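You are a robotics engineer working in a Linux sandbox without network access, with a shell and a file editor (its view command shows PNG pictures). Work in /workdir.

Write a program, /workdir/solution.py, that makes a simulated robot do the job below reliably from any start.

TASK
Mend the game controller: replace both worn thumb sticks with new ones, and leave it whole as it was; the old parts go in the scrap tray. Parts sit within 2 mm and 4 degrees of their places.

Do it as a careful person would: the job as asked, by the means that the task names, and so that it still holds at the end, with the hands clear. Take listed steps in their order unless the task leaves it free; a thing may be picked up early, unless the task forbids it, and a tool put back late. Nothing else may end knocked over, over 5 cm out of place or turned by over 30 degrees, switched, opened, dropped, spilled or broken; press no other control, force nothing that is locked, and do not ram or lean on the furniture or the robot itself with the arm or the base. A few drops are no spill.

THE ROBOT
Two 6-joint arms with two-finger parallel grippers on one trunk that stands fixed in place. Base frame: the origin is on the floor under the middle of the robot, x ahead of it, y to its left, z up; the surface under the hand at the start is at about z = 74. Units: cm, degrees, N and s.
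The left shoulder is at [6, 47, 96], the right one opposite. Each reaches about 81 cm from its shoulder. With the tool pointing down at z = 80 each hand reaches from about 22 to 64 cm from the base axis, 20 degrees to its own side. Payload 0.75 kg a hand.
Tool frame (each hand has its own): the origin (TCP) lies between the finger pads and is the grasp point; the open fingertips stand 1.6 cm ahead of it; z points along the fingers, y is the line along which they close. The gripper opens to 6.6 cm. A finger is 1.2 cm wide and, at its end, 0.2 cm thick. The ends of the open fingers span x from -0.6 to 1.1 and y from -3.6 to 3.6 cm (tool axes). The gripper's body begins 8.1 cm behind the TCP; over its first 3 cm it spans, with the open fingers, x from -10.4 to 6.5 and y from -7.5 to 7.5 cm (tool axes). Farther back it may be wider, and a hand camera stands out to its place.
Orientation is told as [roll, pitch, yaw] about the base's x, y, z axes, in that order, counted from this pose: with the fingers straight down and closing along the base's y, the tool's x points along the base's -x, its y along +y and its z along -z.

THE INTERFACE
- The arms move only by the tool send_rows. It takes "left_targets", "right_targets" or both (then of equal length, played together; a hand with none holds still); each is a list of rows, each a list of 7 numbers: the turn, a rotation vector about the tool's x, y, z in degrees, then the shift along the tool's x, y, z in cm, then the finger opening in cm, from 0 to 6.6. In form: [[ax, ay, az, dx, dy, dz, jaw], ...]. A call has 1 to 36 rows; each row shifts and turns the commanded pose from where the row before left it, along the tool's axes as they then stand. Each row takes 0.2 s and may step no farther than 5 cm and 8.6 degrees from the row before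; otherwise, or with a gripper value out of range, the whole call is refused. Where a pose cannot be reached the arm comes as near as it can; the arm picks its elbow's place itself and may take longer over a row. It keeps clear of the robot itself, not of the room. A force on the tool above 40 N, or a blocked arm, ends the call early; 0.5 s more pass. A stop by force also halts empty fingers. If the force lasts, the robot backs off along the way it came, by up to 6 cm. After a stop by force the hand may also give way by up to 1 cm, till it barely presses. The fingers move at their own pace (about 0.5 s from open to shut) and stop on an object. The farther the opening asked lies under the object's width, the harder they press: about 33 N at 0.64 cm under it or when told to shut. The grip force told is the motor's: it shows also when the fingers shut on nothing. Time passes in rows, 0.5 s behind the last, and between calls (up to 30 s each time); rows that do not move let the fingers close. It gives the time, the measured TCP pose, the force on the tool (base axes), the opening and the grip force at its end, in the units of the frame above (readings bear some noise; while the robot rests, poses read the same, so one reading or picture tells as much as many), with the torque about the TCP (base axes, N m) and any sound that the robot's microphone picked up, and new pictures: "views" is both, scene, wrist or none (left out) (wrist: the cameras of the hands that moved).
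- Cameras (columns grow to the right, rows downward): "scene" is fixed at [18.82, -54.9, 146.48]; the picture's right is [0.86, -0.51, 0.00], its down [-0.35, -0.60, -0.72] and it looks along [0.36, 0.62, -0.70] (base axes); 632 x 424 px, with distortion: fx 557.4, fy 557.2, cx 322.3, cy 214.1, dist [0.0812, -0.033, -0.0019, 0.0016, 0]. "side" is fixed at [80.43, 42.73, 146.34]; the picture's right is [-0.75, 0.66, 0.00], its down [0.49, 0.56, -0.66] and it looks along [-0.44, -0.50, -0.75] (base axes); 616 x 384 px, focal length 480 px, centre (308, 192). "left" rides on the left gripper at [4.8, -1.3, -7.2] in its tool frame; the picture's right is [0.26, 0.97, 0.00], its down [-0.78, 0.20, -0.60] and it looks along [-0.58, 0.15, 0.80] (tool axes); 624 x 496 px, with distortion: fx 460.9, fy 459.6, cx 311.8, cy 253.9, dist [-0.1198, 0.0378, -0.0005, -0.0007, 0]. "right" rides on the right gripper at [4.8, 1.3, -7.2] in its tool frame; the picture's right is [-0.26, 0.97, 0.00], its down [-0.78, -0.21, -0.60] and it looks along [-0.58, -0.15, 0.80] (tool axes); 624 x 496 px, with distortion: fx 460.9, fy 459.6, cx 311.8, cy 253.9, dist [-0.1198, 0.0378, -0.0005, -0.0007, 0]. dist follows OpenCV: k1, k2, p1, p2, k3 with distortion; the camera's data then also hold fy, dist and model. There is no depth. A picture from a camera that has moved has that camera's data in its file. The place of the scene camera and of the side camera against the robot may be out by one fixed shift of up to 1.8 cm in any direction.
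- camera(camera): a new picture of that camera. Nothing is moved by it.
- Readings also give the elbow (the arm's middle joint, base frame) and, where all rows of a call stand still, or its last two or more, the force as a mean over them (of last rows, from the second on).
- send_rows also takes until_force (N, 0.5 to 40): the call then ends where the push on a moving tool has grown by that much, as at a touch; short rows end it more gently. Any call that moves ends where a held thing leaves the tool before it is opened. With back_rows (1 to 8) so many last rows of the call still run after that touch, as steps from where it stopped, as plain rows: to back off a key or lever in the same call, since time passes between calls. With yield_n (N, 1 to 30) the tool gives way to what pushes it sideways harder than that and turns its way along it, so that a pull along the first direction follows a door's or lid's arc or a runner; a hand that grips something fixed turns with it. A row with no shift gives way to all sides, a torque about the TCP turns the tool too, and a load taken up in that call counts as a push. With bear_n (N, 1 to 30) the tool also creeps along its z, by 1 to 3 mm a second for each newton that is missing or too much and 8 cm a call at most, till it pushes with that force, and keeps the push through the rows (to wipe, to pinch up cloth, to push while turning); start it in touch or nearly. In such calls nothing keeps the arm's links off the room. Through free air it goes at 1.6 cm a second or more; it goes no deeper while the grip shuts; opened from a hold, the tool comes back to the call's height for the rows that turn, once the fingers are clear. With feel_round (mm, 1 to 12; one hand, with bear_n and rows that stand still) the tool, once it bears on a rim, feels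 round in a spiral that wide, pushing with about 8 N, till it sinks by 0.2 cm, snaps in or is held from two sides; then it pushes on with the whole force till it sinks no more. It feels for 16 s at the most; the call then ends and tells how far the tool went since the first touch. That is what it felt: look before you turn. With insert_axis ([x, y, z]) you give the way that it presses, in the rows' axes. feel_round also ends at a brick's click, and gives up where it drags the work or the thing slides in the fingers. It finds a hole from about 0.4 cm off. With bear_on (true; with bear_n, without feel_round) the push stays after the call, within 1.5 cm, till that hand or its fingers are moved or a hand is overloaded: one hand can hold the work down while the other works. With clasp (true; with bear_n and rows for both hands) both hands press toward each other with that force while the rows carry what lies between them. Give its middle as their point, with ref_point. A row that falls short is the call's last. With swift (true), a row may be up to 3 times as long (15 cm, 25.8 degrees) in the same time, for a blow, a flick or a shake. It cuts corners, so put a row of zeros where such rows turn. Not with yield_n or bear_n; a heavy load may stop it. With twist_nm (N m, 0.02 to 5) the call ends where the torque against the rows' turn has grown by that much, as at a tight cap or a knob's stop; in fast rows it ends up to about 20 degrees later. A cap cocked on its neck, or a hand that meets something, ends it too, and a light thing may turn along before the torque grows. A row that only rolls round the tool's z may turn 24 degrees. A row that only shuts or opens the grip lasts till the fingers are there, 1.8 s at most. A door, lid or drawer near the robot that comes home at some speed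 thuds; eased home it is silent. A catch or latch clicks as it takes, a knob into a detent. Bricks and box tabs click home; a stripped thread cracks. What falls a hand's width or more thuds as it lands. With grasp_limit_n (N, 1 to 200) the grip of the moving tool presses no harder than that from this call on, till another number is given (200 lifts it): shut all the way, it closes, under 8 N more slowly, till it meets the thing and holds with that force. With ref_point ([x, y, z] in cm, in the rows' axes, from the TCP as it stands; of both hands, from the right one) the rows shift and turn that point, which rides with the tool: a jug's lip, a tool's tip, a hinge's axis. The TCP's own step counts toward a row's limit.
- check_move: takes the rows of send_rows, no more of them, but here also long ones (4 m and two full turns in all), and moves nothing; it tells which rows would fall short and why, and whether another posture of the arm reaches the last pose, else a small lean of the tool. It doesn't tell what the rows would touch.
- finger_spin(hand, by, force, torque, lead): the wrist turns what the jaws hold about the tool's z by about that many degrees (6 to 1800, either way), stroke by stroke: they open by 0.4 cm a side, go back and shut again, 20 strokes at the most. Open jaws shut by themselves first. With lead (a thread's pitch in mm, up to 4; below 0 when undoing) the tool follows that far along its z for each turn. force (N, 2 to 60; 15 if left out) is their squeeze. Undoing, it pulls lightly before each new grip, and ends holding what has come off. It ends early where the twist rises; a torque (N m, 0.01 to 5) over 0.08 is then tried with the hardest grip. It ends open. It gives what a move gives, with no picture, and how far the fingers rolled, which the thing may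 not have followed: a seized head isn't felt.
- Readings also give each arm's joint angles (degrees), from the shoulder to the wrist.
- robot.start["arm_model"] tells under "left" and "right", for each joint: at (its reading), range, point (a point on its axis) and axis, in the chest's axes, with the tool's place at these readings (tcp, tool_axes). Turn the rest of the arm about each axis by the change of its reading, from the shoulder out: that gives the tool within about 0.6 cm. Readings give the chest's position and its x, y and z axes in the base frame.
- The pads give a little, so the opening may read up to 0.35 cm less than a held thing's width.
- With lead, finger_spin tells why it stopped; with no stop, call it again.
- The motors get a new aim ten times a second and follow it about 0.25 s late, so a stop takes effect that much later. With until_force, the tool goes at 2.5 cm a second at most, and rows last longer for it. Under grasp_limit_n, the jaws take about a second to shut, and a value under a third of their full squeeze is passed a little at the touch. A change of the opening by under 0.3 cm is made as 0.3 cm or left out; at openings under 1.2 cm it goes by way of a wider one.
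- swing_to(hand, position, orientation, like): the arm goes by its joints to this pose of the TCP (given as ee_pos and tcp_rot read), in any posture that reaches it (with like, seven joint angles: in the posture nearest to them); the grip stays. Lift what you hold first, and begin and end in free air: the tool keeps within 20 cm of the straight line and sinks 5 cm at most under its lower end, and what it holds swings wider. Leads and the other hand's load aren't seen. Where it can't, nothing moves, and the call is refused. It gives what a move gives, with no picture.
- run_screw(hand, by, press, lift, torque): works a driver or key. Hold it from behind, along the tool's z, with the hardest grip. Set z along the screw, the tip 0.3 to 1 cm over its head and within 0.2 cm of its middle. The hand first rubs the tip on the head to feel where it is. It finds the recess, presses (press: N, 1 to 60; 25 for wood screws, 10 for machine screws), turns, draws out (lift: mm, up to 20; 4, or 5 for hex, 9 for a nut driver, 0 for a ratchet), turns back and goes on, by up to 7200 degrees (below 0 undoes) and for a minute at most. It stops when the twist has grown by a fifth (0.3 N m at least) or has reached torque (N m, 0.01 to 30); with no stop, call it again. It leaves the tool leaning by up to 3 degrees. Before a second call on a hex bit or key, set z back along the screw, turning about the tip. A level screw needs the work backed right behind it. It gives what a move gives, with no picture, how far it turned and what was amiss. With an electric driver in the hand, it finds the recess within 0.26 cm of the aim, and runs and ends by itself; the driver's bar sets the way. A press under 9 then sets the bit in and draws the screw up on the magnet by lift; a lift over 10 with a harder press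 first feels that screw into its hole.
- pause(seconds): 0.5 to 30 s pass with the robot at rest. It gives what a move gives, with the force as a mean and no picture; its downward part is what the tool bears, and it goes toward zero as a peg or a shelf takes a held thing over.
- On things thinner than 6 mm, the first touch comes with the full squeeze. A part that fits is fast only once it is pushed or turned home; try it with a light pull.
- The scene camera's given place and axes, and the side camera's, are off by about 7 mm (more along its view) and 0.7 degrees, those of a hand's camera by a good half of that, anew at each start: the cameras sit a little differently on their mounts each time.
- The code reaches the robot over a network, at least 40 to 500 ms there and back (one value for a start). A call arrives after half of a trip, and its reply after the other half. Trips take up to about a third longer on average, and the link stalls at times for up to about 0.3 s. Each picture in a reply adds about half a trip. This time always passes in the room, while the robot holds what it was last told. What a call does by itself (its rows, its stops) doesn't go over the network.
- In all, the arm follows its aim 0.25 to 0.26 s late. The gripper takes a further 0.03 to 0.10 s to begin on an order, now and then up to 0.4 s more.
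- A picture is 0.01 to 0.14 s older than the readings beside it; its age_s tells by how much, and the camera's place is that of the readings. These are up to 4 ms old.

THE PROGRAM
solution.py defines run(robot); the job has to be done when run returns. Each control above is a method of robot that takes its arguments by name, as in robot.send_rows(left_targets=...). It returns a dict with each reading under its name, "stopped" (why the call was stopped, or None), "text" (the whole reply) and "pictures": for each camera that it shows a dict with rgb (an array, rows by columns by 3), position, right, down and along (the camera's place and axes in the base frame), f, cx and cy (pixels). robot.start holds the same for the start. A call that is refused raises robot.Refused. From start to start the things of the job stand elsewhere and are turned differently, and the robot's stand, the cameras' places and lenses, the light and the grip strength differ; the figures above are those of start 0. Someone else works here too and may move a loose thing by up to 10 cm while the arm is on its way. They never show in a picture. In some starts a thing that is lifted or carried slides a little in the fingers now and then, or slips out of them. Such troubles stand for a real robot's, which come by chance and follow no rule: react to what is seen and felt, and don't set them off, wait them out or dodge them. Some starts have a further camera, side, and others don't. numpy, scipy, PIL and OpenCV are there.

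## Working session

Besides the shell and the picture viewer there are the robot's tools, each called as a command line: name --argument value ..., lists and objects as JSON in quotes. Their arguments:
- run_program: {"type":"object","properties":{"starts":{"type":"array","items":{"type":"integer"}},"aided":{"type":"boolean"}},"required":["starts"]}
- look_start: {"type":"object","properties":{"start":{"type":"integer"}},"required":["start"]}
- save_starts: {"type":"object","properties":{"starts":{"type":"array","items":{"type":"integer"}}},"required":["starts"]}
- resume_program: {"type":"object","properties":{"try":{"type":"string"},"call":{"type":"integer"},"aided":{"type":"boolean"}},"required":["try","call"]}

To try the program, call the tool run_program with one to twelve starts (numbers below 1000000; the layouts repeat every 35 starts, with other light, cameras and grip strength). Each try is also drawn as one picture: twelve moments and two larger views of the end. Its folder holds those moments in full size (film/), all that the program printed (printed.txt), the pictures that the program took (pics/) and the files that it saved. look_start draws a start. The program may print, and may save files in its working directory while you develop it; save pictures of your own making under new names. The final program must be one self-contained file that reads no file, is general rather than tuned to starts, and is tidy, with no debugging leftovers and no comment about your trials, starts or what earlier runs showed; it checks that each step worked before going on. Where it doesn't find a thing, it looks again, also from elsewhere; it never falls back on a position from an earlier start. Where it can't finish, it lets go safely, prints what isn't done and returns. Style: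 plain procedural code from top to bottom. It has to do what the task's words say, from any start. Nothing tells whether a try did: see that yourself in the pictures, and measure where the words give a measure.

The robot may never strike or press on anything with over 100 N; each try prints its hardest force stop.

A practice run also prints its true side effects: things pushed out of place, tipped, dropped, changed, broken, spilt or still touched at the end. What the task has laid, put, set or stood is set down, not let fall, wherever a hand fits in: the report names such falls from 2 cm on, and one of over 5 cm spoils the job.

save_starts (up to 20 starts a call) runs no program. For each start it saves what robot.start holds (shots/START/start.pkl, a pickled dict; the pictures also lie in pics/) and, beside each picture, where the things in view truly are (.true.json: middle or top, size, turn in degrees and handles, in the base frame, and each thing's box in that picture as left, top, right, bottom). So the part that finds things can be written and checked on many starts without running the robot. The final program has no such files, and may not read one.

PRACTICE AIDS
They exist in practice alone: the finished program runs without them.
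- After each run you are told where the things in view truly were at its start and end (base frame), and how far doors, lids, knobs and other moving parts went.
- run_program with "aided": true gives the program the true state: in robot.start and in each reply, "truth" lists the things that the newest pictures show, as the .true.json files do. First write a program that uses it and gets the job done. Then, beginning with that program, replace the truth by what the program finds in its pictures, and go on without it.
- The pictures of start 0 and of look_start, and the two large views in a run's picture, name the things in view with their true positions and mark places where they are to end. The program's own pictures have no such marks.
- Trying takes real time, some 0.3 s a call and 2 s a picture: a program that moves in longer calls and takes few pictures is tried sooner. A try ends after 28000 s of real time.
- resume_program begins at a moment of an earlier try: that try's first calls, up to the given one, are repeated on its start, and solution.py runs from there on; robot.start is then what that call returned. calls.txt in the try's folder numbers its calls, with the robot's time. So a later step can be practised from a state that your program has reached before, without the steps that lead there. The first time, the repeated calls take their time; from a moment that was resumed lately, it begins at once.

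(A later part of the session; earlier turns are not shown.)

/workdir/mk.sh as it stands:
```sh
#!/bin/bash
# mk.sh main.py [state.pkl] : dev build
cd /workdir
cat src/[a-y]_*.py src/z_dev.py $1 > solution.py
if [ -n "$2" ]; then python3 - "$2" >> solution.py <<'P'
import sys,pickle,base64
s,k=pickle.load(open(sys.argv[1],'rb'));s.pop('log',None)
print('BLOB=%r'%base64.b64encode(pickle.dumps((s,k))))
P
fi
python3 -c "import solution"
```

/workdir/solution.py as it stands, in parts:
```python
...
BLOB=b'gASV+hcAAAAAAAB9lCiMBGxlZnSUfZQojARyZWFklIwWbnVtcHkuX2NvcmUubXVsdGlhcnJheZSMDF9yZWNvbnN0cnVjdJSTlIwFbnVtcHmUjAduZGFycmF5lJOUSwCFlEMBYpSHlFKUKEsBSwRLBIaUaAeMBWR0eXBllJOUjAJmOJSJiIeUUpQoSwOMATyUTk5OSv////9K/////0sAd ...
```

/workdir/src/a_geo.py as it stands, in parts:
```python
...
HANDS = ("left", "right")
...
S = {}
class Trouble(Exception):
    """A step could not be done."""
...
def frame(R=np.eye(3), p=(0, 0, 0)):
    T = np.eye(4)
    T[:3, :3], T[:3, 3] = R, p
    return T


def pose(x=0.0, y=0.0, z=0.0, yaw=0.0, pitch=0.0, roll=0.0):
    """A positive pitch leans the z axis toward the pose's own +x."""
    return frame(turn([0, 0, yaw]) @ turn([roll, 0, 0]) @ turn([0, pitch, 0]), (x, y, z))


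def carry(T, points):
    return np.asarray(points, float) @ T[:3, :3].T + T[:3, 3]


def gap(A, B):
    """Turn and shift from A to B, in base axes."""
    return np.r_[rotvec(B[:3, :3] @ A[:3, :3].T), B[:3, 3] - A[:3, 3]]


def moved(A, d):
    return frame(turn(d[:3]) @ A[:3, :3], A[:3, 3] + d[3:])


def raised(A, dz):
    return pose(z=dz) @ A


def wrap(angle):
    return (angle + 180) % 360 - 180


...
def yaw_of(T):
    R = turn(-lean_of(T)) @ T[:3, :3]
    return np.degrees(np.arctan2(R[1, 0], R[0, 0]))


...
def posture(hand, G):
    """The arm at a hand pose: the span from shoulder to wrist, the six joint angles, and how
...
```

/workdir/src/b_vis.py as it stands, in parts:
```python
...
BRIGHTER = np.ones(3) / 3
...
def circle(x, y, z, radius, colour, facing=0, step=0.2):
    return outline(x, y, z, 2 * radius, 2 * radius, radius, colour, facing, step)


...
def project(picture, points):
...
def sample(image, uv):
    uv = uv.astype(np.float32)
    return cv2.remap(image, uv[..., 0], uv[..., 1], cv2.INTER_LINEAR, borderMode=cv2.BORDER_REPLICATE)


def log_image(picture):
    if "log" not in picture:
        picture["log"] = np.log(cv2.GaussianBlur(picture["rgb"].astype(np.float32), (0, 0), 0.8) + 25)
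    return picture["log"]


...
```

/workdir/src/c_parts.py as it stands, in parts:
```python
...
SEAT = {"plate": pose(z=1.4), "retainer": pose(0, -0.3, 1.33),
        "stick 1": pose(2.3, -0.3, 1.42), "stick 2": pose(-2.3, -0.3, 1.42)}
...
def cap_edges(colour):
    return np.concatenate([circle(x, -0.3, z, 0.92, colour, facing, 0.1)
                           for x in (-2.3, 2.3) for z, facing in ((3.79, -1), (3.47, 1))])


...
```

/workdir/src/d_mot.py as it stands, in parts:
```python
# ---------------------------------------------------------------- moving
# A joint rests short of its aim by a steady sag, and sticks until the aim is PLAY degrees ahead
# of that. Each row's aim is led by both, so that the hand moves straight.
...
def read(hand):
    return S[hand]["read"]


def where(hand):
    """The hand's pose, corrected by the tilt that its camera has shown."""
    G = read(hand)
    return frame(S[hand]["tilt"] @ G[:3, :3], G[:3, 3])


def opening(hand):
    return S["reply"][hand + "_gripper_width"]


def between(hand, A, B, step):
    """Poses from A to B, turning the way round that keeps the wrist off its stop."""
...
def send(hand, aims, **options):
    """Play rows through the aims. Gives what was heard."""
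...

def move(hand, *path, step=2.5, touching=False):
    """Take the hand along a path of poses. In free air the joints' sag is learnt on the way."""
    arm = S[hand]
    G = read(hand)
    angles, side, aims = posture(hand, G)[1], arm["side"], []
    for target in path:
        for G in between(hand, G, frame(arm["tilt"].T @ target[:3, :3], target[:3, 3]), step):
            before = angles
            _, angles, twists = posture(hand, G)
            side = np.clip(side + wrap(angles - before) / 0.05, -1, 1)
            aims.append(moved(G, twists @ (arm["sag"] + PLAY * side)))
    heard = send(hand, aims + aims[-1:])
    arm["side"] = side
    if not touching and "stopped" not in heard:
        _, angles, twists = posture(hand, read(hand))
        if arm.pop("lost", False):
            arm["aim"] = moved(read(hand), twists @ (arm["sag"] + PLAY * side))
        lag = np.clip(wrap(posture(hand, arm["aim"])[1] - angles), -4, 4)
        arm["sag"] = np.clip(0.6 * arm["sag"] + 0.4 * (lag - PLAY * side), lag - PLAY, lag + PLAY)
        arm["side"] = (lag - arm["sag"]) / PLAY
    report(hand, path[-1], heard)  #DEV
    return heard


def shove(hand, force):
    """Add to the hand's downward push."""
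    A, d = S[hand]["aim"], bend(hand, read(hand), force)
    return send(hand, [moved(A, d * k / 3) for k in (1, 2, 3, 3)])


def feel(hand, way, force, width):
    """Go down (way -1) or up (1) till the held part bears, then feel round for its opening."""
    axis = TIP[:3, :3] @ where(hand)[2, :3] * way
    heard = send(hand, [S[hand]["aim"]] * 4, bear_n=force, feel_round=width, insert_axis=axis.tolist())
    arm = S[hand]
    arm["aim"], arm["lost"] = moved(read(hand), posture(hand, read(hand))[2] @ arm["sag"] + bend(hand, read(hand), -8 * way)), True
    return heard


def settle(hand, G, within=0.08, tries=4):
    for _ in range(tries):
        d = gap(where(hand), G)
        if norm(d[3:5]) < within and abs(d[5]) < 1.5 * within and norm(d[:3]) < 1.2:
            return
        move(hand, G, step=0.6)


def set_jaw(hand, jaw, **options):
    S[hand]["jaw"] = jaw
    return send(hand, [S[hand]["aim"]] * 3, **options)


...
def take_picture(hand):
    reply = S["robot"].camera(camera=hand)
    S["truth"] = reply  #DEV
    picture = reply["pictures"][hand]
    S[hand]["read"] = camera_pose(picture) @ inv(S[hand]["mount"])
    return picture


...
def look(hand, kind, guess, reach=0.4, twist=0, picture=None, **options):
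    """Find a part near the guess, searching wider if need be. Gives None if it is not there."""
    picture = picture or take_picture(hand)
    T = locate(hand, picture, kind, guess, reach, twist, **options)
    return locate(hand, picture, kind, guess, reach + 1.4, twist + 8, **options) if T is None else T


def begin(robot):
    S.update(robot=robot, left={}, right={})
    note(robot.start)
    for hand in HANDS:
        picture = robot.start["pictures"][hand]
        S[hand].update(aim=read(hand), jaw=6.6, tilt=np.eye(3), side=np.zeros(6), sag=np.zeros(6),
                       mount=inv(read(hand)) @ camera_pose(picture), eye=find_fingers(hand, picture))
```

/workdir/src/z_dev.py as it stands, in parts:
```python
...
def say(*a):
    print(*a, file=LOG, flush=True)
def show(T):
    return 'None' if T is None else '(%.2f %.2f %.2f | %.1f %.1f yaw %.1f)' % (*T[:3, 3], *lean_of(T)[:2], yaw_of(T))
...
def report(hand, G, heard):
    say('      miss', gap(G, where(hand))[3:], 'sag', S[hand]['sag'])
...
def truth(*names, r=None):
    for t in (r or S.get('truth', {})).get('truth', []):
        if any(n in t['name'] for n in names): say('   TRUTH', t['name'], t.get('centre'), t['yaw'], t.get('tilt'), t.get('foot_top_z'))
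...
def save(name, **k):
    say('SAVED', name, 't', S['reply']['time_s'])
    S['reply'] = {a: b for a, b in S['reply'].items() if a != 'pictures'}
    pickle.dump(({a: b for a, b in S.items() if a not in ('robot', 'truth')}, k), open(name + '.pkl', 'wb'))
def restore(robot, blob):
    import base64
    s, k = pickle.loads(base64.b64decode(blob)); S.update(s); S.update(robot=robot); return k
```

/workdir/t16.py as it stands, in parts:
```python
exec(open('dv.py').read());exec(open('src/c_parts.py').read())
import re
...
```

```bash
cd /workdir && cat > e9.py <<'E'
def run(robot):
    global PLAY
    k = restore(robot, BLOB); h = 'left'; W = k['W']; rng = np.random.default_rng(1)
    for x in HANDS: S[x]['side'] = np.zeros(6); S[x]['sag'] = np.zeros(6)
    G = W @ pose(0, 0, 6, 180, 20); move(h, raised(G, 3)); move(h, G); move(h, raised(G, 1)); P0 = PLAY.copy()
    for way in (1, -1):
      for v in ('model fast', 'model slow', 'nowrist', 'inc1', 'inc0.5', 'inc0', 'frozen'):
        E = []
        PLAY = P0 * [1, 1, 1, 0, 0, 0] if v in ('nowrist', 'frozen') else P0
        for t in range(6):
            move(h, pose(*rng.uniform(-0.1, 0.1, 2)) @ raised(G, -way * 0.9), step=0.5); e = []
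            for k in range(4):
                T = raised(G, way * (-0.5 + 0.4 * k))
                if v == 'frozen' and k:
                    tw = posture(h, read(h))[2][:, :3]; d = (T[:3, 3] - where(h)[:3, 3]) * [0.6, 0.6, 1]
                    send(h, [moved(S[h]['aim'], tw @ np.linalg.solve(tw[3:], d))] * 2)
                elif v.startswith('inc') and k:
                    g = float(v[3:]); d = (T[:3, 3] - where(h)[:3, 3]) * [g, g, 0] + [0, 0, 0.4 * way]
                    send(h, [moved(S[h]['aim'], np.r_[0, 0, 0, d])] * 2)
                else: move(h, T, step=0.1 if v == 'model slow' else 0.6)
                e.append(gap(T, where(h))[3:])
            E.append(e)
        E = np.array(E); u = np.array([0.63, -0.78, 0]); E = E @ np.c_[u, np.cross([0, 0, 1], u), [0, 0, 1]]
        say('RESULT', way, v, 'rms radial', np.sqrt((E[..., 0] ** 2).mean(0)), 'tang', np.sqrt((E[..., 1] ** 2).mean(0)), 'z', np.sqrt((E[..., 2] ** 2).mean(0)), 'step change', np.diff(E, axis=1)[:, 1:].std((0, 1)))
E
./mk.sh e9.py runs/011_start1/state.pkl
```

```text
(no output)
```

resume_program --try "011_start1" --call 99

```text
start 1: the program crashed; ended at 225 s after 64 calls; force stops 0; side effects: none; picture: runs/018_start1/film.png
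truly, at the start (base frame, cm): game controller middle [37.7, 6.8, 75.1], turned -104.0 degrees; new thumb stick middle [48.6, 10.4, 75.3], turned 78.0 degrees; new thumb stick middle [51.2, 18.1, 75.3], turned -68.0 degrees; stick retainer middle [39.8, 6.3, 75.7], turned -104.0 degrees; controller faceplate middle [40.1, 6.2, 76.1], turned -104.0 degrees; worn thumb stick middle [40.3, 8.5, 76.6], turned -104.0 degrees; worn thumb stick middle [39.2, 4.1, 76.6], turned -104.0 degrees; scrap top [48.8, -12.0, 74.4], turned -90.0 degrees; scrap tray middle [48.8, -12.0, 75.4], turned -90.0 degrees; cloth tray middle [41.8, -35.0, 75.1], turned -90.0 degrees; flat battery middle [41.8, 51.0, 75.4], turned -90.0 degrees; phone frame middle [32.6, 51.0, 75.4], turned -90.0 degrees; large parts rest middle [41.8, 51.0, 74.9], turned -90.0 degrees; phone back shell middle [51.0, 51.0, 75.5], turned -90.0 degrees; controller leaflet middle [70.4, 8.6, 87.3], turned -87.0 degrees
truly, at the end (base frame, cm): game controller middle [38.3, 7.3, 75.1], turned -105.0 degrees; new thumb stick middle [48.6, 10.4, 75.3], turned 78.0 degrees; new thumb stick middle [51.2, 18.1, 75.3], turned -68.0 degrees; stick retainer middle [38.3, 26.7, 74.4], turned -106.0 degrees; controller faceplate middle [30.3, 26.8, 74.6], turned -106.0 degrees; worn thumb stick middle [44.2, 30.0, 75.3], turned -105.0 degrees; worn thumb stick middle [44.4, 23.6, 75.3], turned -106.0 degrees; scrap top [48.8, -12.0, 74.4], turned -90.0 degrees; scrap tray middle [48.8, -12.0, 75.4], turned -90.0 degrees; cloth tray middle [41.8, -35.0, 75.1], turned -90.0 degrees; controller leaflet middle [70.4, 8.6, 87.3], turned -87.0 degrees; flat battery middle [41.8, 51.0, 75.4], turned -90.0 degrees; large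 parts rest middle [41.8, 51.0, 74.9], turned -90.0 degrees; phone frame middle [32.6, 51.0, 75.4], turned -90.0 degrees; phone back shell middle [51.0, 51.0, 75.5], turned -90.0 degrees
solution.py:438: RuntimeWarning: invalid value encountered in divide
  arm["side"] = (lag - arm["sag"]) / PLAY
  r = _umath_linalg.det(a, signature=signature)
Traceback (most recent call last):
  File "solution.py", line 588, in run
    else: move(h, T, step=0.1 if v == 'model slow' else 0.6)
          ~~~~^^^^^^^^^^^^^^^^^^^^^^^^^^^^^^^^^^^^^^^^^^^^^^
  File "solution.py", line 430, in move
    heard = send(hand, aims + aims[-1:])
  File "solution.py", line 394, in send
    d = gap(arm["aim"], aim)
  File "solution.py", line 49, in gap
    return np.r_[rotvec(B[:3, :3] @ A[:3, :3].T), B[:3, 3] - A[:3, 3]]
                 ~~~~~~^^^^^^^^^^^^^^^^^^^^^^^^^
  File "solution.py", line 29, in rotvec
    return Rotation.from_matrix(R[:3, :3]).as_rotvec(degrees=True)
           ~~~~~~~~~~~~~~~~~~~~^^^^^^^^^^^
  File "scipy/spatial/transform/_rotation.pyx", line 1159, in scipy.spatial.transform._rotation.Rotation.from_matrix
numpy.linalg.LinAlgError: SVD did not converge
```

```bash
cd /workdir && grep RESULT runs/018_start1/log.txt
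```

```text
RESULT 1 model fast rms radial [0.14 0.11 0.12 0.18] tang [0.04 0.09 0.04 0.08] z [0.12 0.13 0.13 0.18] step change [0.21 0.09 0.18]
RESULT 1 model slow rms radial [0.11 0.1  0.17 0.24] tang [0.08 0.07 0.06 0.08] z [0.06 0.13 0.13 0.25] step change [0.3  0.1  0.28]
```

```bash
cd /workdir && sed -i 's/\[1, 1, 1, 0, 0, 0\]/[1, 1, 1, 1e-3, 1e-3, 1e-3]/; s/for v in (.model fast., .model slow., .nowrist., /for v in ("nolearn", /; s/else: move(h, T, step=0.1 if v == .model slow. else 0.6)/else: move(h, T, step=0.6, touching=k > 0)/; s/PLAY = P0 \* .* else P0/pass/' e9.py && ./mk.sh e9.py runs/011_start1/state.pkl
```

```text
(no output)
```

resume_program --try "011_start1" --call 99

```text
start 1: the program ran to its end; ended at 489 s after 303 calls; force stops 0; side effects: none; picture: runs/019_start1/film.png
truly, at the start (base frame, cm): game controller middle [37.7, 6.8, 75.1], turned -104.0 degrees; new thumb stick middle [48.6, 10.4, 75.3], turned 78.0 degrees; new thumb stick middle [51.2, 18.1, 75.3], turned -68.0 degrees; stick retainer middle [39.8, 6.3, 75.7], turned -104.0 degrees; controller faceplate middle [40.1, 6.2, 76.1], turned -104.0 degrees; worn thumb stick middle [40.3, 8.5, 76.6], turned -104.0 degrees; worn thumb stick middle [39.2, 4.1, 76.6], turned -104.0 degrees; scrap top [48.8, -12.0, 74.4], turned -90.0 degrees; scrap tray middle [48.8, -12.0, 75.4], turned -90.0 degrees; cloth tray middle [41.8, -35.0, 75.1], turned -90.0 degrees; flat battery middle [41.8, 51.0, 75.4], turned -90.0 degrees; phone frame middle [32.6, 51.0, 75.4], turned -90.0 degrees; large parts rest middle [41.8, 51.0, 74.9], turned -90.0 degrees; phone back shell middle [51.0, 51.0, 75.5], turned -90.0 degrees; controller leaflet middle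 [70.4, 8.6, 87.3], turned -87.0 degrees
truly, at the end (base frame, cm): game controller middle [38.3, 7.3, 75.1], turned -105.0 degrees; new thumb stick middle [48.6, 10.4, 75.3], turned 78.0 degrees; new thumb stick middle [51.2, 18.1, 75.3], turned -68.0 degrees; stick retainer middle [38.3, 26.7, 74.4], turned -106.0 degrees; controller faceplate middle [30.3, 26.8, 74.6], turned -106.0 degrees; worn thumb stick middle [44.2, 30.0, 75.3], turned -105.0 degrees; worn thumb stick middle [44.4, 23.6, 75.3], turned -106.0 degrees; scrap top [48.8, -12.0, 74.4], turned -90.0 degrees; scrap tray middle [48.8, -12.0, 75.4], turned -90.0 degrees; cloth tray middle [41.8, -35.0, 75.1], turned -90.0 degrees; controller leaflet middle [70.4, 8.6, 87.3], turned -87.0 degrees; flat battery middle [41.8, 51.0, 75.4], turned -90.0 degrees; large parts rest middle [41.8, 51.0, 74.9], turned -90.0 degrees; phone frame middle [32.6, 51.0, 75.4], turned -90.0 degrees; phone back shell middle [51.0, 51.0, 75.5], turned -90.0 degrees
```

```bash
cd /workdir && grep RESULT runs/019_start1/log.txt
```

```text
RESULT 1 nolearn rms radial [0.14 0.09 0.14 0.1 ] tang [0.1  0.09 0.1  0.04] z [0.12 0.08 0.13 0.09] step change [0.17 0.08 0.14]
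RESULT 1 inc1 rms radial [0.07 0.09 0.2  0.09] tang [0.06 0.07 0.05 0.06] z [0.08 0.16 0.3  0.3 ] step change [0.14 0.04 0.15]
RESULT 1 inc0.5 rms radial [0.17 0.23 0.24 0.16] tang [0.1  0.07 0.07 0.06] z [0.12 0.25 0.34 0.3 ] step change [0.13 0.03 0.09]
RESULT 1 inc0 rms radial [0.09 0.15 0.2  0.24] tang [0.09 0.08 0.08 0.06] z [0.12 0.17 0.21 0.24] step change [0.04 0.01 0.05]
RESULT 1 frozen rms radial [0.07 0.2  0.26 0.17] tang [0.12 0.14 0.13 0.09] z [0.17 0.19 0.2  0.03] step change [0.14 0.04 0.21]
RESULT -1 nolearn rms radial [0.07 0.05 0.07 0.11] tang [0.09 0.06 0.07 0.06] z [0.08 0.14 0.15 0.14] step change [0.11 0.07 0.1 ]
RESULT -1 inc1 rms radial [0.13 0.16 0.07 0.11] tang [0.05 0.06 0.05 0.08] z [0.17 0.29 0.33 0.47] step change [0.15 0.06 0.15]
RESULT -1 inc0.5 rms radial [0.1  0.15 0.12 0.1 ] tang [0.15 0.14 0.12 0.11] z [0.11 0.21 0.3  0.44] step change [0.05 0.06 0.13]
RESULT -1 inc0 rms radial [0.14 0.16 0.22 0.24] tang [0.07 0.08 0.08 0.08] z [0.14 0.24 0.37 0.47] step change [0.05 0.03 0.12]
RESULT -1 frozen rms radial [0.09 0.08 0.22 0.18] tang [0.07 0.06 0.11 0.11] z [0.08 0.11 0.24 0.1 ] step change [0.16 0.08 0.25]
```

```bash
cd /workdir
cat > e10.py <<'E'
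def approach(hand, G, stroke, rows, extra=0.15, over=1.0):
    arm = S[hand]; G = frame(arm["tilt"].T @ G[:3, :3], G[:3, 3]); twists = posture(hand, G)[2]
    back = np.linalg.solve(twists, [0, 0, 0, 0, 0, stroke]); side = np.where(back < -0.05, -1, 1)
    back = side * np.maximum(abs(back), extra)
    low = arm["sag"] - back - over * PLAY * side; high = arm["sag"] + PLAY * side
    leads = [low, low, low, *(high - back * k / rows for k in range(rows, -1, -1)), high]
    send(hand, [moved(G, twists @ lead) for lead in leads]); arm["side"] = side
def run(robot):
    k = restore(robot, BLOB); h = 'left'; W = k['W']; rng = np.random.default_rng(1)
    for x in HANDS: S[x]['side'] = np.zeros(6); S[x]['sag'] = np.zeros(6)
    G0 = W @ pose(0, 0, 6, 180, 20); move(h, raised(G0, 3)); move(h, G0); move(h, raised(G0, 1))
    u = np.array([0.63, -0.78, 0]); B = np.c_[u, np.cross([0, 0, 1], u), [0, 0, 1]]
    for stroke, rows, extra, gain in ((0.7, 2, 0.15, 0), (0.7, 2, 0.15, 0.7), (0.7, 6, 0.15, 0.7), (0.7, 4, 0.4, 0.7), (0.7, 4, 0.0, 0.7), (-0.9, 4, 0.15, 0.7), (-0.9, 4, 0.4, 0.7)):
        E = []; D = []; shift = np.zeros(3); G = pose(*rng.uniform(-1, 1, 2)) @ G0
        for t in range(10):
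            approach(h, frame(p=shift) @ G, stroke, rows, extra); e = gap(G, where(h))[3:]; shift -= gain * e; E.append(e @ B); A = where(h)
            send(h, [raised(S[h]['aim'], np.sign(stroke) * 0.45)] * 2); D.append(gap(A, where(h))[3:] @ B)
        E = np.array(E); D = np.array(D)
        say('RESULT', stroke, rows, extra, gain, '\n   rad', E[:, 0], '\n   tan', E[:, 1], '\n   z std', E[2:, 2].std().round(2), 'next step', D.mean(0), D.std(0))
E
./mk.sh e10.py runs/011_start1/state.pkl
```

```text
(no output)
```

resume_program --try "011_start1" --call 99

```text
start 1: the program ran to its end; ended at 376 s after 143 calls; force stops 0; side effects: none; picture: runs/020_start1/film.png
truly, at the start (base frame, cm): game controller middle [37.7, 6.8, 75.1], turned -104.0 degrees; new thumb stick middle [48.6, 10.4, 75.3], turned 78.0 degrees; new thumb stick middle [51.2, 18.1, 75.3], turned -68.0 degrees; stick retainer middle [39.8, 6.3, 75.7], turned -104.0 degrees; controller faceplate middle [40.1, 6.2, 76.1], turned -104.0 degrees; worn thumb stick middle [40.3, 8.5, 76.6], turned -104.0 degrees; worn thumb stick middle [39.2, 4.1, 76.6], turned -104.0 degrees; scrap top [48.8, -12.0, 74.4], turned -90.0 degrees; scrap tray middle [48.8, -12.0, 75.4], turned -90.0 degrees; cloth tray middle [41.8, -35.0, 75.1], turned -90.0 degrees; flat battery middle [41.8, 51.0, 75.4], turned -90.0 degrees; phone frame middle [32.6, 51.0, 75.4], turned -90.0 degrees; large parts rest middle [41.8, 51.0, 74.9], turned -90.0 degrees; phone back shell middle [51.0, 51.0, 75.5], turned -90.0 degrees; controller leaflet middle [70.4, 8.6, 87.3], turned -87.0 degrees
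truly, at the end (base frame, cm): game controller middle [38.3, 7.3, 75.1], turned -105.0 degrees; new thumb stick middle [48.6, 10.4, 75.3], turned 78.0 degrees; new thumb stick middle [51.2, 18.1, 75.3], turned -68.0 degrees; stick retainer middle [38.3, 26.7, 74.4], turned -106.0 degrees; controller faceplate middle [30.3, 26.8, 74.6], turned -106.0 degrees; worn thumb stick middle [44.2, 30.0, 75.3], turned -105.0 degrees; worn thumb stick middle [44.4, 23.6, 75.3], turned -106.0 degrees; scrap top [48.8, -12.0, 74.4], turned -90.0 degrees; scrap tray middle [48.8, -12.0, 75.4], turned -90.0 degrees; cloth tray middle [41.8, -35.0, 75.1], turned -90.0 degrees; controller leaflet middle [70.4, 8.6, 87.3], turned -87.0 degrees; flat battery middle [41.8, 51.0, 75.4], turned -90.0 degrees; large parts rest middle [41.8, 51.0, 74.9], turned -90.0 degrees; phone frame middle [32.6, 51.0, 75.4], turned -90.0 degrees; phone back shell middle [51.0, 51.0, 75.5], turned -90.0 degrees
```

```bash
cd /workdir && grep -A3 RESULT $(ls -d runs/* | tail -1)/log.txt | grep -v "^--"
```

```text
RESULT 0.7 2 0.15 0 
   rad [-0.05  0.02  0.05  0.03 -0.03  0.08  0.03  0.04 -0.06  0.12] 
   tan [-0.28 -0.19 -0.17 -0.19 -0.17 -0.15 -0.16 -0.16 -0.18 -0.18] 
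   z std 0.07 next step [ 0.01 -0.    0.44] [0.04 0.02 0.06]
RESULT 0.7 2 0.15 0.7 
   rad [-0.01 -0.02  0.04 -0.01 -0.09  0.26 -0.09 -0.05  0.01  0.09] 
   tan [-0.18 -0.1  -0.04 -0.07  0.12  0.13 -0.15 -0.1  -0.06  0.15] 
   z std 0.12 next step [0.04 0.03 0.43] [0.03 0.03 0.05]
RESULT 0.7 6 0.15 0.7 
   rad [ 0.18 -0.03 -0.08  0.02  0.06 -0.06  0.04  0.    0.18 -0.04] 
   tan [-0.25 -0.04 -0.03 -0.09  0.14 -0.    0.02 -0.11  0.07 -0.03] 
   z std 0.1 next step [-0.02  0.01  0.43] [0.06 0.04 0.1 ]
RESULT 0.7 4 0.4 0.7 
   rad [ 0.12  0.01  0.06  0.04  0.    0.03 -0.05  0.07 -0.03 -0.06] 
   tan [-0.2  -0.19 -0.1  -0.01  0.02  0.05  0.04 -0.05  0.11 -0.02] 
   z std 0.05 next step [0.01 0.02 0.41] [0.03 0.03 0.04]
RESULT 0.7 4 0.0 0.7 
   rad [ 0.17  0.02  0.04 -0.01 -0.12  0.08  0.1  -0.   -0.01  0.05] 
   tan [-0.05 -0.11  0.08 -0.02 -0.    0.1   0.02 -0.1   0.12  0.09] 
   z std 0.07 next step [0.02 0.01 0.44] [0.05 0.02 0.07]
RESULT -0.9 4 0.15 0.7 
   rad [ 0.23  0.02  0.09 -0.09 -0.08 -0.06  0.06  0.05 -0.07 -0.03] 
   tan [ 0.03 -0.07  0.    0.07 -0.12 -0.06  0.08  0.12 -0.04  0.09] 
   z std 0.1 next step [ 0.02  0.04 -0.43] [0.04 0.03 0.07]
RESULT -0.9 4 0.4 0.7 
   rad [-0.08  0.09  0.02  0.08  0.04  0.02 -0.01 -0.02 -0.04  0.09] 
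   tan [-0.03  0.07  0.05 -0.06  0.05  0.02  0.06 -0.04  0.03  0.02] 
   z std 0.07 next step [ 0.02  0.06 -0.43] [0.01 0.03 0.08]
```

```bash
cd /workdir
python3 - <<'E'
s=open('src/d_mot.py').read()
a=s.index('# A joint rests');b=s.index('PLAY =')
s=s[:a]+'''# A joint rests off its aim by a steady sag, and sticks until the aim has crossed its play. Each
# row's aim leads by both, so that the hand moves straight. Both are learnt from the readings.

'''+s[b:]
a=s.index('def move(');b=s.index('def shove(')
s=s[:a]+'''def move(hand, *path, step=2.5, touching=False):
    """Take the hand along a path of poses. Gives what was heard."""
    arm = S[hand]
    G = read(hand)
    angles, side, aims = posture(hand, G)[1], arm["side"], []
    for target in path:
        for G in between(hand, G, frame(arm["tilt"].T @ target[:3, :3], target[:3, 3]), step):
            before = angles
            _, angles, twists = posture(hand, G)
            side = np.clip(side + wrap(angles - before) / 0.08, -1, 1)
            aims.append(moved(G, twists @ (arm["sag"] + arm["play"] * side)))
        aims.append(aims[-1])
    heard = send(hand, aims)
    arm["side"] = side
    if not touching and "stopped" not in heard:
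        lead = arm["sag"] + arm["play"] * side
        if arm.pop("lost", False):
            arm["aim"] = moved(read(hand), twists @ lead)
        error = wrap(posture(hand, arm["aim"])[1] - posture(hand, read(hand))[1]) - lead
        error = np.clip(error, -1, 1) * (abs(side) == 1)
        arm["sag"] = np.clip(arm["sag"] + 0.4 * error, -2.5, 2.5)
        arm["play"] = np.clip(arm["play"] + 0.15 * error * side, 0.3 * PLAY, 1.8 * PLAY)
    report(hand, path[-1], heard)  #DEV
    return heard


def approach(hand, G, stroke, touching=False):
    """Come to G from below (stroke > 0) or above. Every joint ends sliding the same way each
    time, which makes the end place repeat to half a millimetre."""
    twists = posture(hand, G)[2]
    back = np.linalg.lstsq(twists, [0, 0, 0, 0, 0, stroke], rcond=0.02)[0]
    back = np.where(back < -0.05, -1, 1) * np.maximum(abs(back), 0.33)
    start = moved(G, -twists @ back)
    return move(hand, start, start, G, step=max(0.2, abs(stroke) / 4), touching=touching)


def slide(hand, dz):
    """Go on up or down from the present aim."""
    n = int(abs(dz) / 0.4) + 1
    return send(hand, [raised(S[hand]["aim"], dz * min(k / n, 1)) for k in range(1, n + 2)])


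'''+s[b:]
a=s.index('def settle(');b=s.index('def set_jaw(')
s=s[:a]+s[b:]
s=s.replace('sag=np.zeros(6),','sag=np.zeros(6), play=PLAY,')
open('src/d_mot.py','w').write(s)
s=open('src/c_parts.py').read()
s=s.replace('''    return np.concatenate([circle(x, -0.3, z, 0.92, colour, facing, 0.1)
                           for x in (-2.3, 2.3) for z, facing in ((3.79, -1), (3.47, 1))])''','''    return np.concatenate([np.r_[circle(x, -0.3, 3.79, 0.92, colour, -1, 0.1), circle(x, -0.3, 3.47, 0.92, -BRIGHTER, 1, 0.1)]
                           for x in (-2.3, 2.3)])''')
open('src/c_parts.py','w').write(s)
E
cat > e11.py <<'E'
GRIP = {"plate": (0.5, 5.32, 6.6), "retainer": (0.35, 3.61, 5.0), "new": (0.85, 1.69, 3.2), "worn": (0.85, 1.69, 3.2)}
STICKS = ("stick 1", "stick 2")
def first(*a): return next(x for x in a if x is not None)
def in_hand(h, kind, held, picture=None):
    T = look(h, kind, where(h) @ held, 0, picture=picture, held=True)
    return held if T is None else inv(where(h)) @ T
def grasp(h, kind, T, others=lambda T: (), model=None, seat=np.eye(4)):
    z, width, jaw = GRIP[kind]; grip = seat @ pose(0, 0, z, 180, 20); model = model or kind
    set_jaw(h, jaw); A = where(h); move(h, raised(A, max(0, 80.5 - A[2, 3])), raised(T @ grip, 5))
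    T = first(look(h, model, T, 1.6, 4, others=others(T)), T)
    approach(h, raised(T @ grip, 2), -1.5); T = first(look(h, model, T, others=others(T)), T)
    for k in range(3):
        approach(h, T @ grip, -0.8); d = gap(where(h), T @ grip)
        if norm(d[3:5]) < 0.17 and abs(d[5]) < 0.15: break
    set_jaw(h, 0); T = first(look(h, model, T, others=others(T)), T)
    say('   GRASPED', kind, k, opening(h), show(inv(T @ seat) @ where(h)))
    if abs(opening(h) - width) > 0.2: raise Trouble('grip')
    return T, inv(where(h)) @ T @ seat
def cap_view(hand, picture, T):
    x, y = np.mgrid[-1:1:60j, -1:1:60j]
    points = carry(inv(where(hand) @ S[hand]["eye"]) @ T, np.stack([x, y, 0 * x + 2.39], -1))
    return sample(log_image(picture), project(picture, points)).mean(2)
def pop(h):
    G = where(h); heard = move(h, raised(G, 0.2), step=0.1, touching=True)
    for k in range(14):
        if 'pop' in heard: break
        heard = slide(h, 0.25)
    say('   POP after', k, gap(G, where(h))[3:])
def thread_up(h, kind, held, W):
    seat = SEAT[kind]; gate, room = {"plate": (0.97, 0.11), "retainer": (1.33, 0.045)}[kind]
    pop(h)
    for k in range(16):
        if k: approach(h, raised(W @ seat, gate - 0.22) @ inv(held), 0.5 if kind == 'plate' else 0.65)
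        else: move(h, raised(W @ seat, 0.5) @ inv(held), step=0.3, touching=True)
        p = take_picture(h); held = in_hand(h, kind, held, p)
        V = look(h, 'caps on ' + kind, W, 0.2, picture=p); W = first(V, W)
        E = inv(W @ seat) @ where(h) @ held; say('   UP', show(E), V is None)
        if k == 0 or max(abs(E[0, 3]), abs(E[1, 3]) + 2.3 * abs(E[1, 0])) > room or E[2, 3] < gate - 0.45: continue
        before = [cap_view(h, p, W @ SEAT[s])[12:-12, 12:-12] for s in STICKS]
        heard = slide(h, gate + 0.8 - E[2, 3]); p = take_picture(h); truth('worn', 'game')
        E = inv(W @ seat) @ where(h) @ held
        match = np.array([[cv2.matchTemplate(cap_view(h, p, raised(W @ SEAT[s], dz)), b, cv2.TM_CCOEFF_NORMED).max() for dz in (0, E[2, 3] - gate)] for s, b in zip(STICKS, before)])
        say('   PASS', show(E), match.ravel(), heard)
        if E[2, 3] > gate + 0.45 and np.all(match[:, 0] > match[:, 1]): break
    else: raise Trouble('thread')
    slide(h, 3.0 - E[2, 3]); take_picture(h); truth('worn')
    return held, W
def park(h, kind, held, spot):
    G = spot @ inv(held); A = where(h); move(h, raised(A, max(0, 79.3 - A[2, 3])), raised(G, 79.3 - G[2, 3]))
    move(h, raised(G, 0.8))
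    for dz in (-0.4, -0.9, -1.4):
        move(h, raised(G, dz), step=0.3, touching=True)
        if where(h)[2, 3] > G[2, 3] + dz + 0.25: break
    T = where(h) @ held; slide(h, where(h)[2, 3] - G[2, 3] - dz)
    set_jaw(h, GRIP[kind][2]); move(h, raised(where(h), 4), step=1); return first(look(h, kind, T), T)
def press_in(h, kind, held, W, seat, start):
    move(h, raised(where(h), max(0, 79.6 - where(h)[2, 3])), raised(W @ seat, max(3.3, start + 1)) @ inv(held))
    for k in range(7):
        p = take_picture(h); held = in_hand(h, kind, held, p)
        if kind == 'new': W = first(look(h, 'board', W, picture=p, others=[(kind, where(h) @ held)]), W)
        E = inv(W @ seat) @ where(h) @ held; say('   OFF', show(E))
        if k and abs(E[:2, 3]).max() < 0.06: break
        approach(h, raised(W @ seat, start) @ inv(held), -0.8)
    heard = slide(h, -E[2, 3] - 0.3); say('   DOWN', show(inv(W @ seat) @ where(h) @ held), heard)
    for k in range(3):
        if 'snap' in heard: break
        heard = feel(h, -1, 10, 3); held = in_hand(h, kind, held); E = inv(W @ seat) @ where(h) @ held; say('   FELT', show(E), heard[-60:]); truth('face', 'retain', 'new', 'game')
        if E[2, 3] < 0.5: break
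    k = 0
    while k < 6 and 'snap' not in heard:
        k += 1; heard = shove(h, 4); say('   PUSH', show(inv(W @ seat) @ where(h) @ held), S['reply']['left_contact_force'], heard)
    held = in_hand(h, kind, held); say('   HOME', show(inv(W @ seat) @ where(h) @ held)); truth('face', 'retain', 'new', 'game')
    if 'snap' not in heard: raise Trouble('snap')
    shove(h, -4 * k - 4); set_jaw(h, GRIP[kind][2]); move(h, raised(where(h), 4.5), step=0.7)
    return W
def run(robot):
    k = restore(robot, BLOB); h, g = HANDS; W, held = k['W'], k['held']
    for x in HANDS: S[x]['play'] = PLAY
    held, W = thread_up(h, 'plate', held, W)
    PP = park(h, 'plate', held, pose(31, 27, W[2, 3], yaw_of(W)))
    knobs = lambda R: [('worn', R @ inv(SEAT['retainer']) @ SEAT[s]) for s in STICKS]
    R, held = grasp(h, 'retainer', W @ SEAT['retainer'], knobs); W = R @ inv(SEAT['retainer'])
    save('s_ret', W=W, held=held, PP=PP)
    held, W = thread_up(h, 'retainer', held, W)
    PR = park(h, 'retainer', held, pose(39, 27, W[2, 3], yaw_of(W)))
    for s, spot in zip(('stick 2', 'stick 1'), (pose(45, 30, W[2, 3], yaw_of(W)), pose(45, 24, W[2, 3], yaw_of(W)))):
        W, held = grasp(h, 'worn', W, lambda W: [('worn', W @ SEAT[q]) for q in STICKS], 'board', SEAT[s])
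        pop(h); park(h, 'worn', held, spot)
    news = [pose(48.6, 10.4, 74.7, -102), pose(51.2, 18.1, 74.7, -68)]
    for T, s in zip(news, STICKS):
        T, held = grasp(h, 'new', T); move(h, raised(where(h), 3), step=1)
        W = press_in(h, 'new', held, W, SEAT[s], 0.45)
    move(h, W @ pose(0, 0, 5.5, 180, 20)); W = first(look(h, 'board', W, others=[('new', W @ SEAT[q]) for q in STICKS]), W)
    save('s_sticks', W=W, PP=PP, PR=PR)
    T, held = grasp(h, 'retainer', PR); move(h, raised(where(h), 3), step=1); W = press_in(h, 'retainer', held, W, SEAT['retainer'], 2.1)
    move(h, W @ pose(0, 0, 5.5, 180, 20)); R = look(h, 'retainer', W @ SEAT['retainer'], others=[('new', W @ SEAT[q]) for q in STICKS]); W = R @ inv(SEAT['retainer'])
    save('s_retained', W=W, PP=PP)
    T, held = grasp(h, 'plate', PP); move(h, raised(where(h), 3), step=1); W = press_in(h, 'plate', held, W, SEAT['plate'], 1.9)
    look(h, 'controller', W); truth('face', 'retain', 'new', 'game')
E
./mk.sh e11.py runs/016_start1/s_plate.pkl
```

```text
(no output)
```

resume_program --try "016_start1" --call 25 --aided true

```text
start 1: the program crashed; ended at 173 s after 85 calls; force stops 0; side effects: gc body is still touched; gc retainer is still touched; picture: runs/021_start1/film.png
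truly, at the start (base frame, cm): game controller middle [37.7, 6.8, 75.1], turned -104.0 degrees; new thumb stick middle [48.6, 10.4, 75.3], turned 78.0 degrees; new thumb stick middle [51.2, 18.1, 75.3], turned -68.0 degrees; stick retainer middle [39.8, 6.3, 75.7], turned -104.0 degrees; controller faceplate middle [40.1, 6.2, 76.1], turned -104.0 degrees; worn thumb stick middle [40.3, 8.5, 76.6], turned -104.0 degrees; worn thumb stick middle [39.2, 4.1, 76.6], turned -104.0 degrees; scrap top [48.8, -12.0, 74.4], turned -90.0 degrees; scrap tray middle [48.8, -12.0, 75.4], turned -90.0 degrees; cloth tray middle [41.8, -35.0, 75.1], turned -90.0 degrees; flat battery middle [41.8, 51.0, 75.4], turned -90.0 degrees; phone frame middle [32.6, 51.0, 75.4], turned -90.0 degrees; large parts rest middle [41.8, 51.0, 74.9], turned -90.0 degrees; phone back shell middle [51.0, 51.0, 75.5], turned -90.0 degrees; controller leaflet middle [70.4, 8.6, 87.3], turned -87.0 degrees
truly, at the end (base frame, cm): game controller middle [38.2, 6.5, 75.1], turned -107.0 degrees; new thumb stick middle [51.2, 18.1, 75.3], turned -68.0 degrees; stick retainer middle [40.5, 5.6, 77.0], turned -107.0 degrees; controller faceplate middle [30.4, 26.6, 74.6], turned -109.0 degrees; worn thumb stick middle [40.8, 8.1, 76.6], turned -107.0 degrees; worn thumb stick middle [39.5, 3.7, 76.6], turned -107.0 degrees; scrap top [48.8, -12.0, 74.4], turned -90.0 degrees; scrap tray middle [48.8, -12.0, 75.4], turned -90.0 degrees; controller leaflet middle [70.4, 8.6, 87.3], turned -87.0 degrees; cloth tray middle [41.8, -35.0, 75.1], turned -90.0 degrees; flat battery middle [41.8, 51.0, 75.4], turned -90.0 degrees; large parts rest middle [41.8, 51.0, 74.9], turned -90.0 degrees
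Traceback (most recent call last):
  File "solution.py", line 662, in run
    held, W = thread_up(h, 'retainer', held, W)
              ~~~~~~~~~^^^^^^^^^^^^^^^^^^^^^^^^
  File "solution.py", line 623, in thread_up
    else: raise Trouble('thread')
          ^^^^^^^^^^^^^^^^^^^^^^^
<run_path>.Trouble: thread
```

```bash
cd /workdir && R=$(ls -d runs/* | tail -1); grep "UP\|POP\|PASS\|GRASPED\|OFF\|DOWN\|FELT\|PUSH\|HOME\|SAVED" $R/log.txt | cut -c1-150
```

```text
   POP after 0 [-0.25  0.05 -0.01]
   UP (-0.07 0.34 0.55 | 0.1 0.3 yaw 0.1) False
   UP (0.00 0.28 0.74 | 0.2 -0.2 yaw 0.0) False
   UP (-0.20 0.00 0.65 | 0.0 0.2 yaw 0.0) False
   UP (0.08 0.34 0.71 | -0.3 0.3 yaw 0.2) False
   UP (-0.05 0.33 0.94 | 0.3 -0.3 yaw 0.4) False
   UP (-0.13 0.26 0.86 | 0.3 0.1 yaw 0.1) False
   UP (-0.18 0.01 0.65 | -0.3 0.0 yaw -0.1) False
   UP (-0.06 0.21 0.72 | -0.0 -0.2 yaw 0.2) False
   UP (-0.12 0.14 0.72 | 0.3 0.0 yaw 0.6) False
   UP (-0.09 0.25 0.80 | -0.2 0.1 yaw 0.3) False
   UP (-0.12 0.34 0.74 | 0.2 0.1 yaw 0.1) False
   UP (-0.06 0.41 0.90 | 0.3 -0.0 yaw 0.1) False
   UP (-0.12 0.28 0.74 | 0.1 0.2 yaw 0.1) False
   UP (0.04 -0.01 0.60 | -0.2 0.1 yaw -0.1) False
   PASS (0.02 -0.00 1.84 | -0.2 0.1 yaw -0.2) [0.96 0.83 0.97 0.85] 
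   GRASPED retainer 0 3.61 (-0.07 0.00 0.38 | -0.0 -20.1 yaw 179.9)
SAVED s_ret t 109.1
   POP after 3 [-0.4   0.29  0.31]
   UP (-0.02 0.10 0.42 | -0.5 -0.3 yaw -0.1) False
   UP (-0.20 0.13 0.67 | -0.8 0.3 yaw 0.1) False
   UP (-0.07 0.32 1.04 | 0.1 -0.1 yaw 0.0) False
   UP (-0.08 -0.04 0.87 | 0.2 -0.1 yaw -0.2) False
   UP (-0.10 0.18 0.97 | -0.2 0.4 yaw 0.4) False
   UP (-0.00 0.09 1.03 | -0.3 0.1 yaw -0.2) False
   UP (-0.04 0.23 1.11 | 0.0 0.3 yaw -0.0) False
   UP (0.01 0.30 1.27 | 0.4 -0.4 yaw 0.2) False
   UP (-0.04 0.06 1.09 | 0.2 -0.2 yaw -0.1) False
   UP (-0.09 0.20 1.03 | -0.4 0.1 yaw -0.1) False
   UP (-0.08 0.25 1.11 | -0.3 0.4 yaw -0.0) False
   UP (-0.03 0.16 1.15 | 0.4 0.1 yaw -0.2) False
   UP (-0.03 0.16 1.22 | -0.1 -0.2 yaw 0.0) False
   UP (-0.11 0.24 1.15 | 0.5 0.3 yaw 0.1) False
   UP (-0.09 0.19 1.12 | -0.0 0.0 yaw -0.1) False
   UP (0.10 0.41 1.20 | 0.2 0.0 yaw 0.1) False
```

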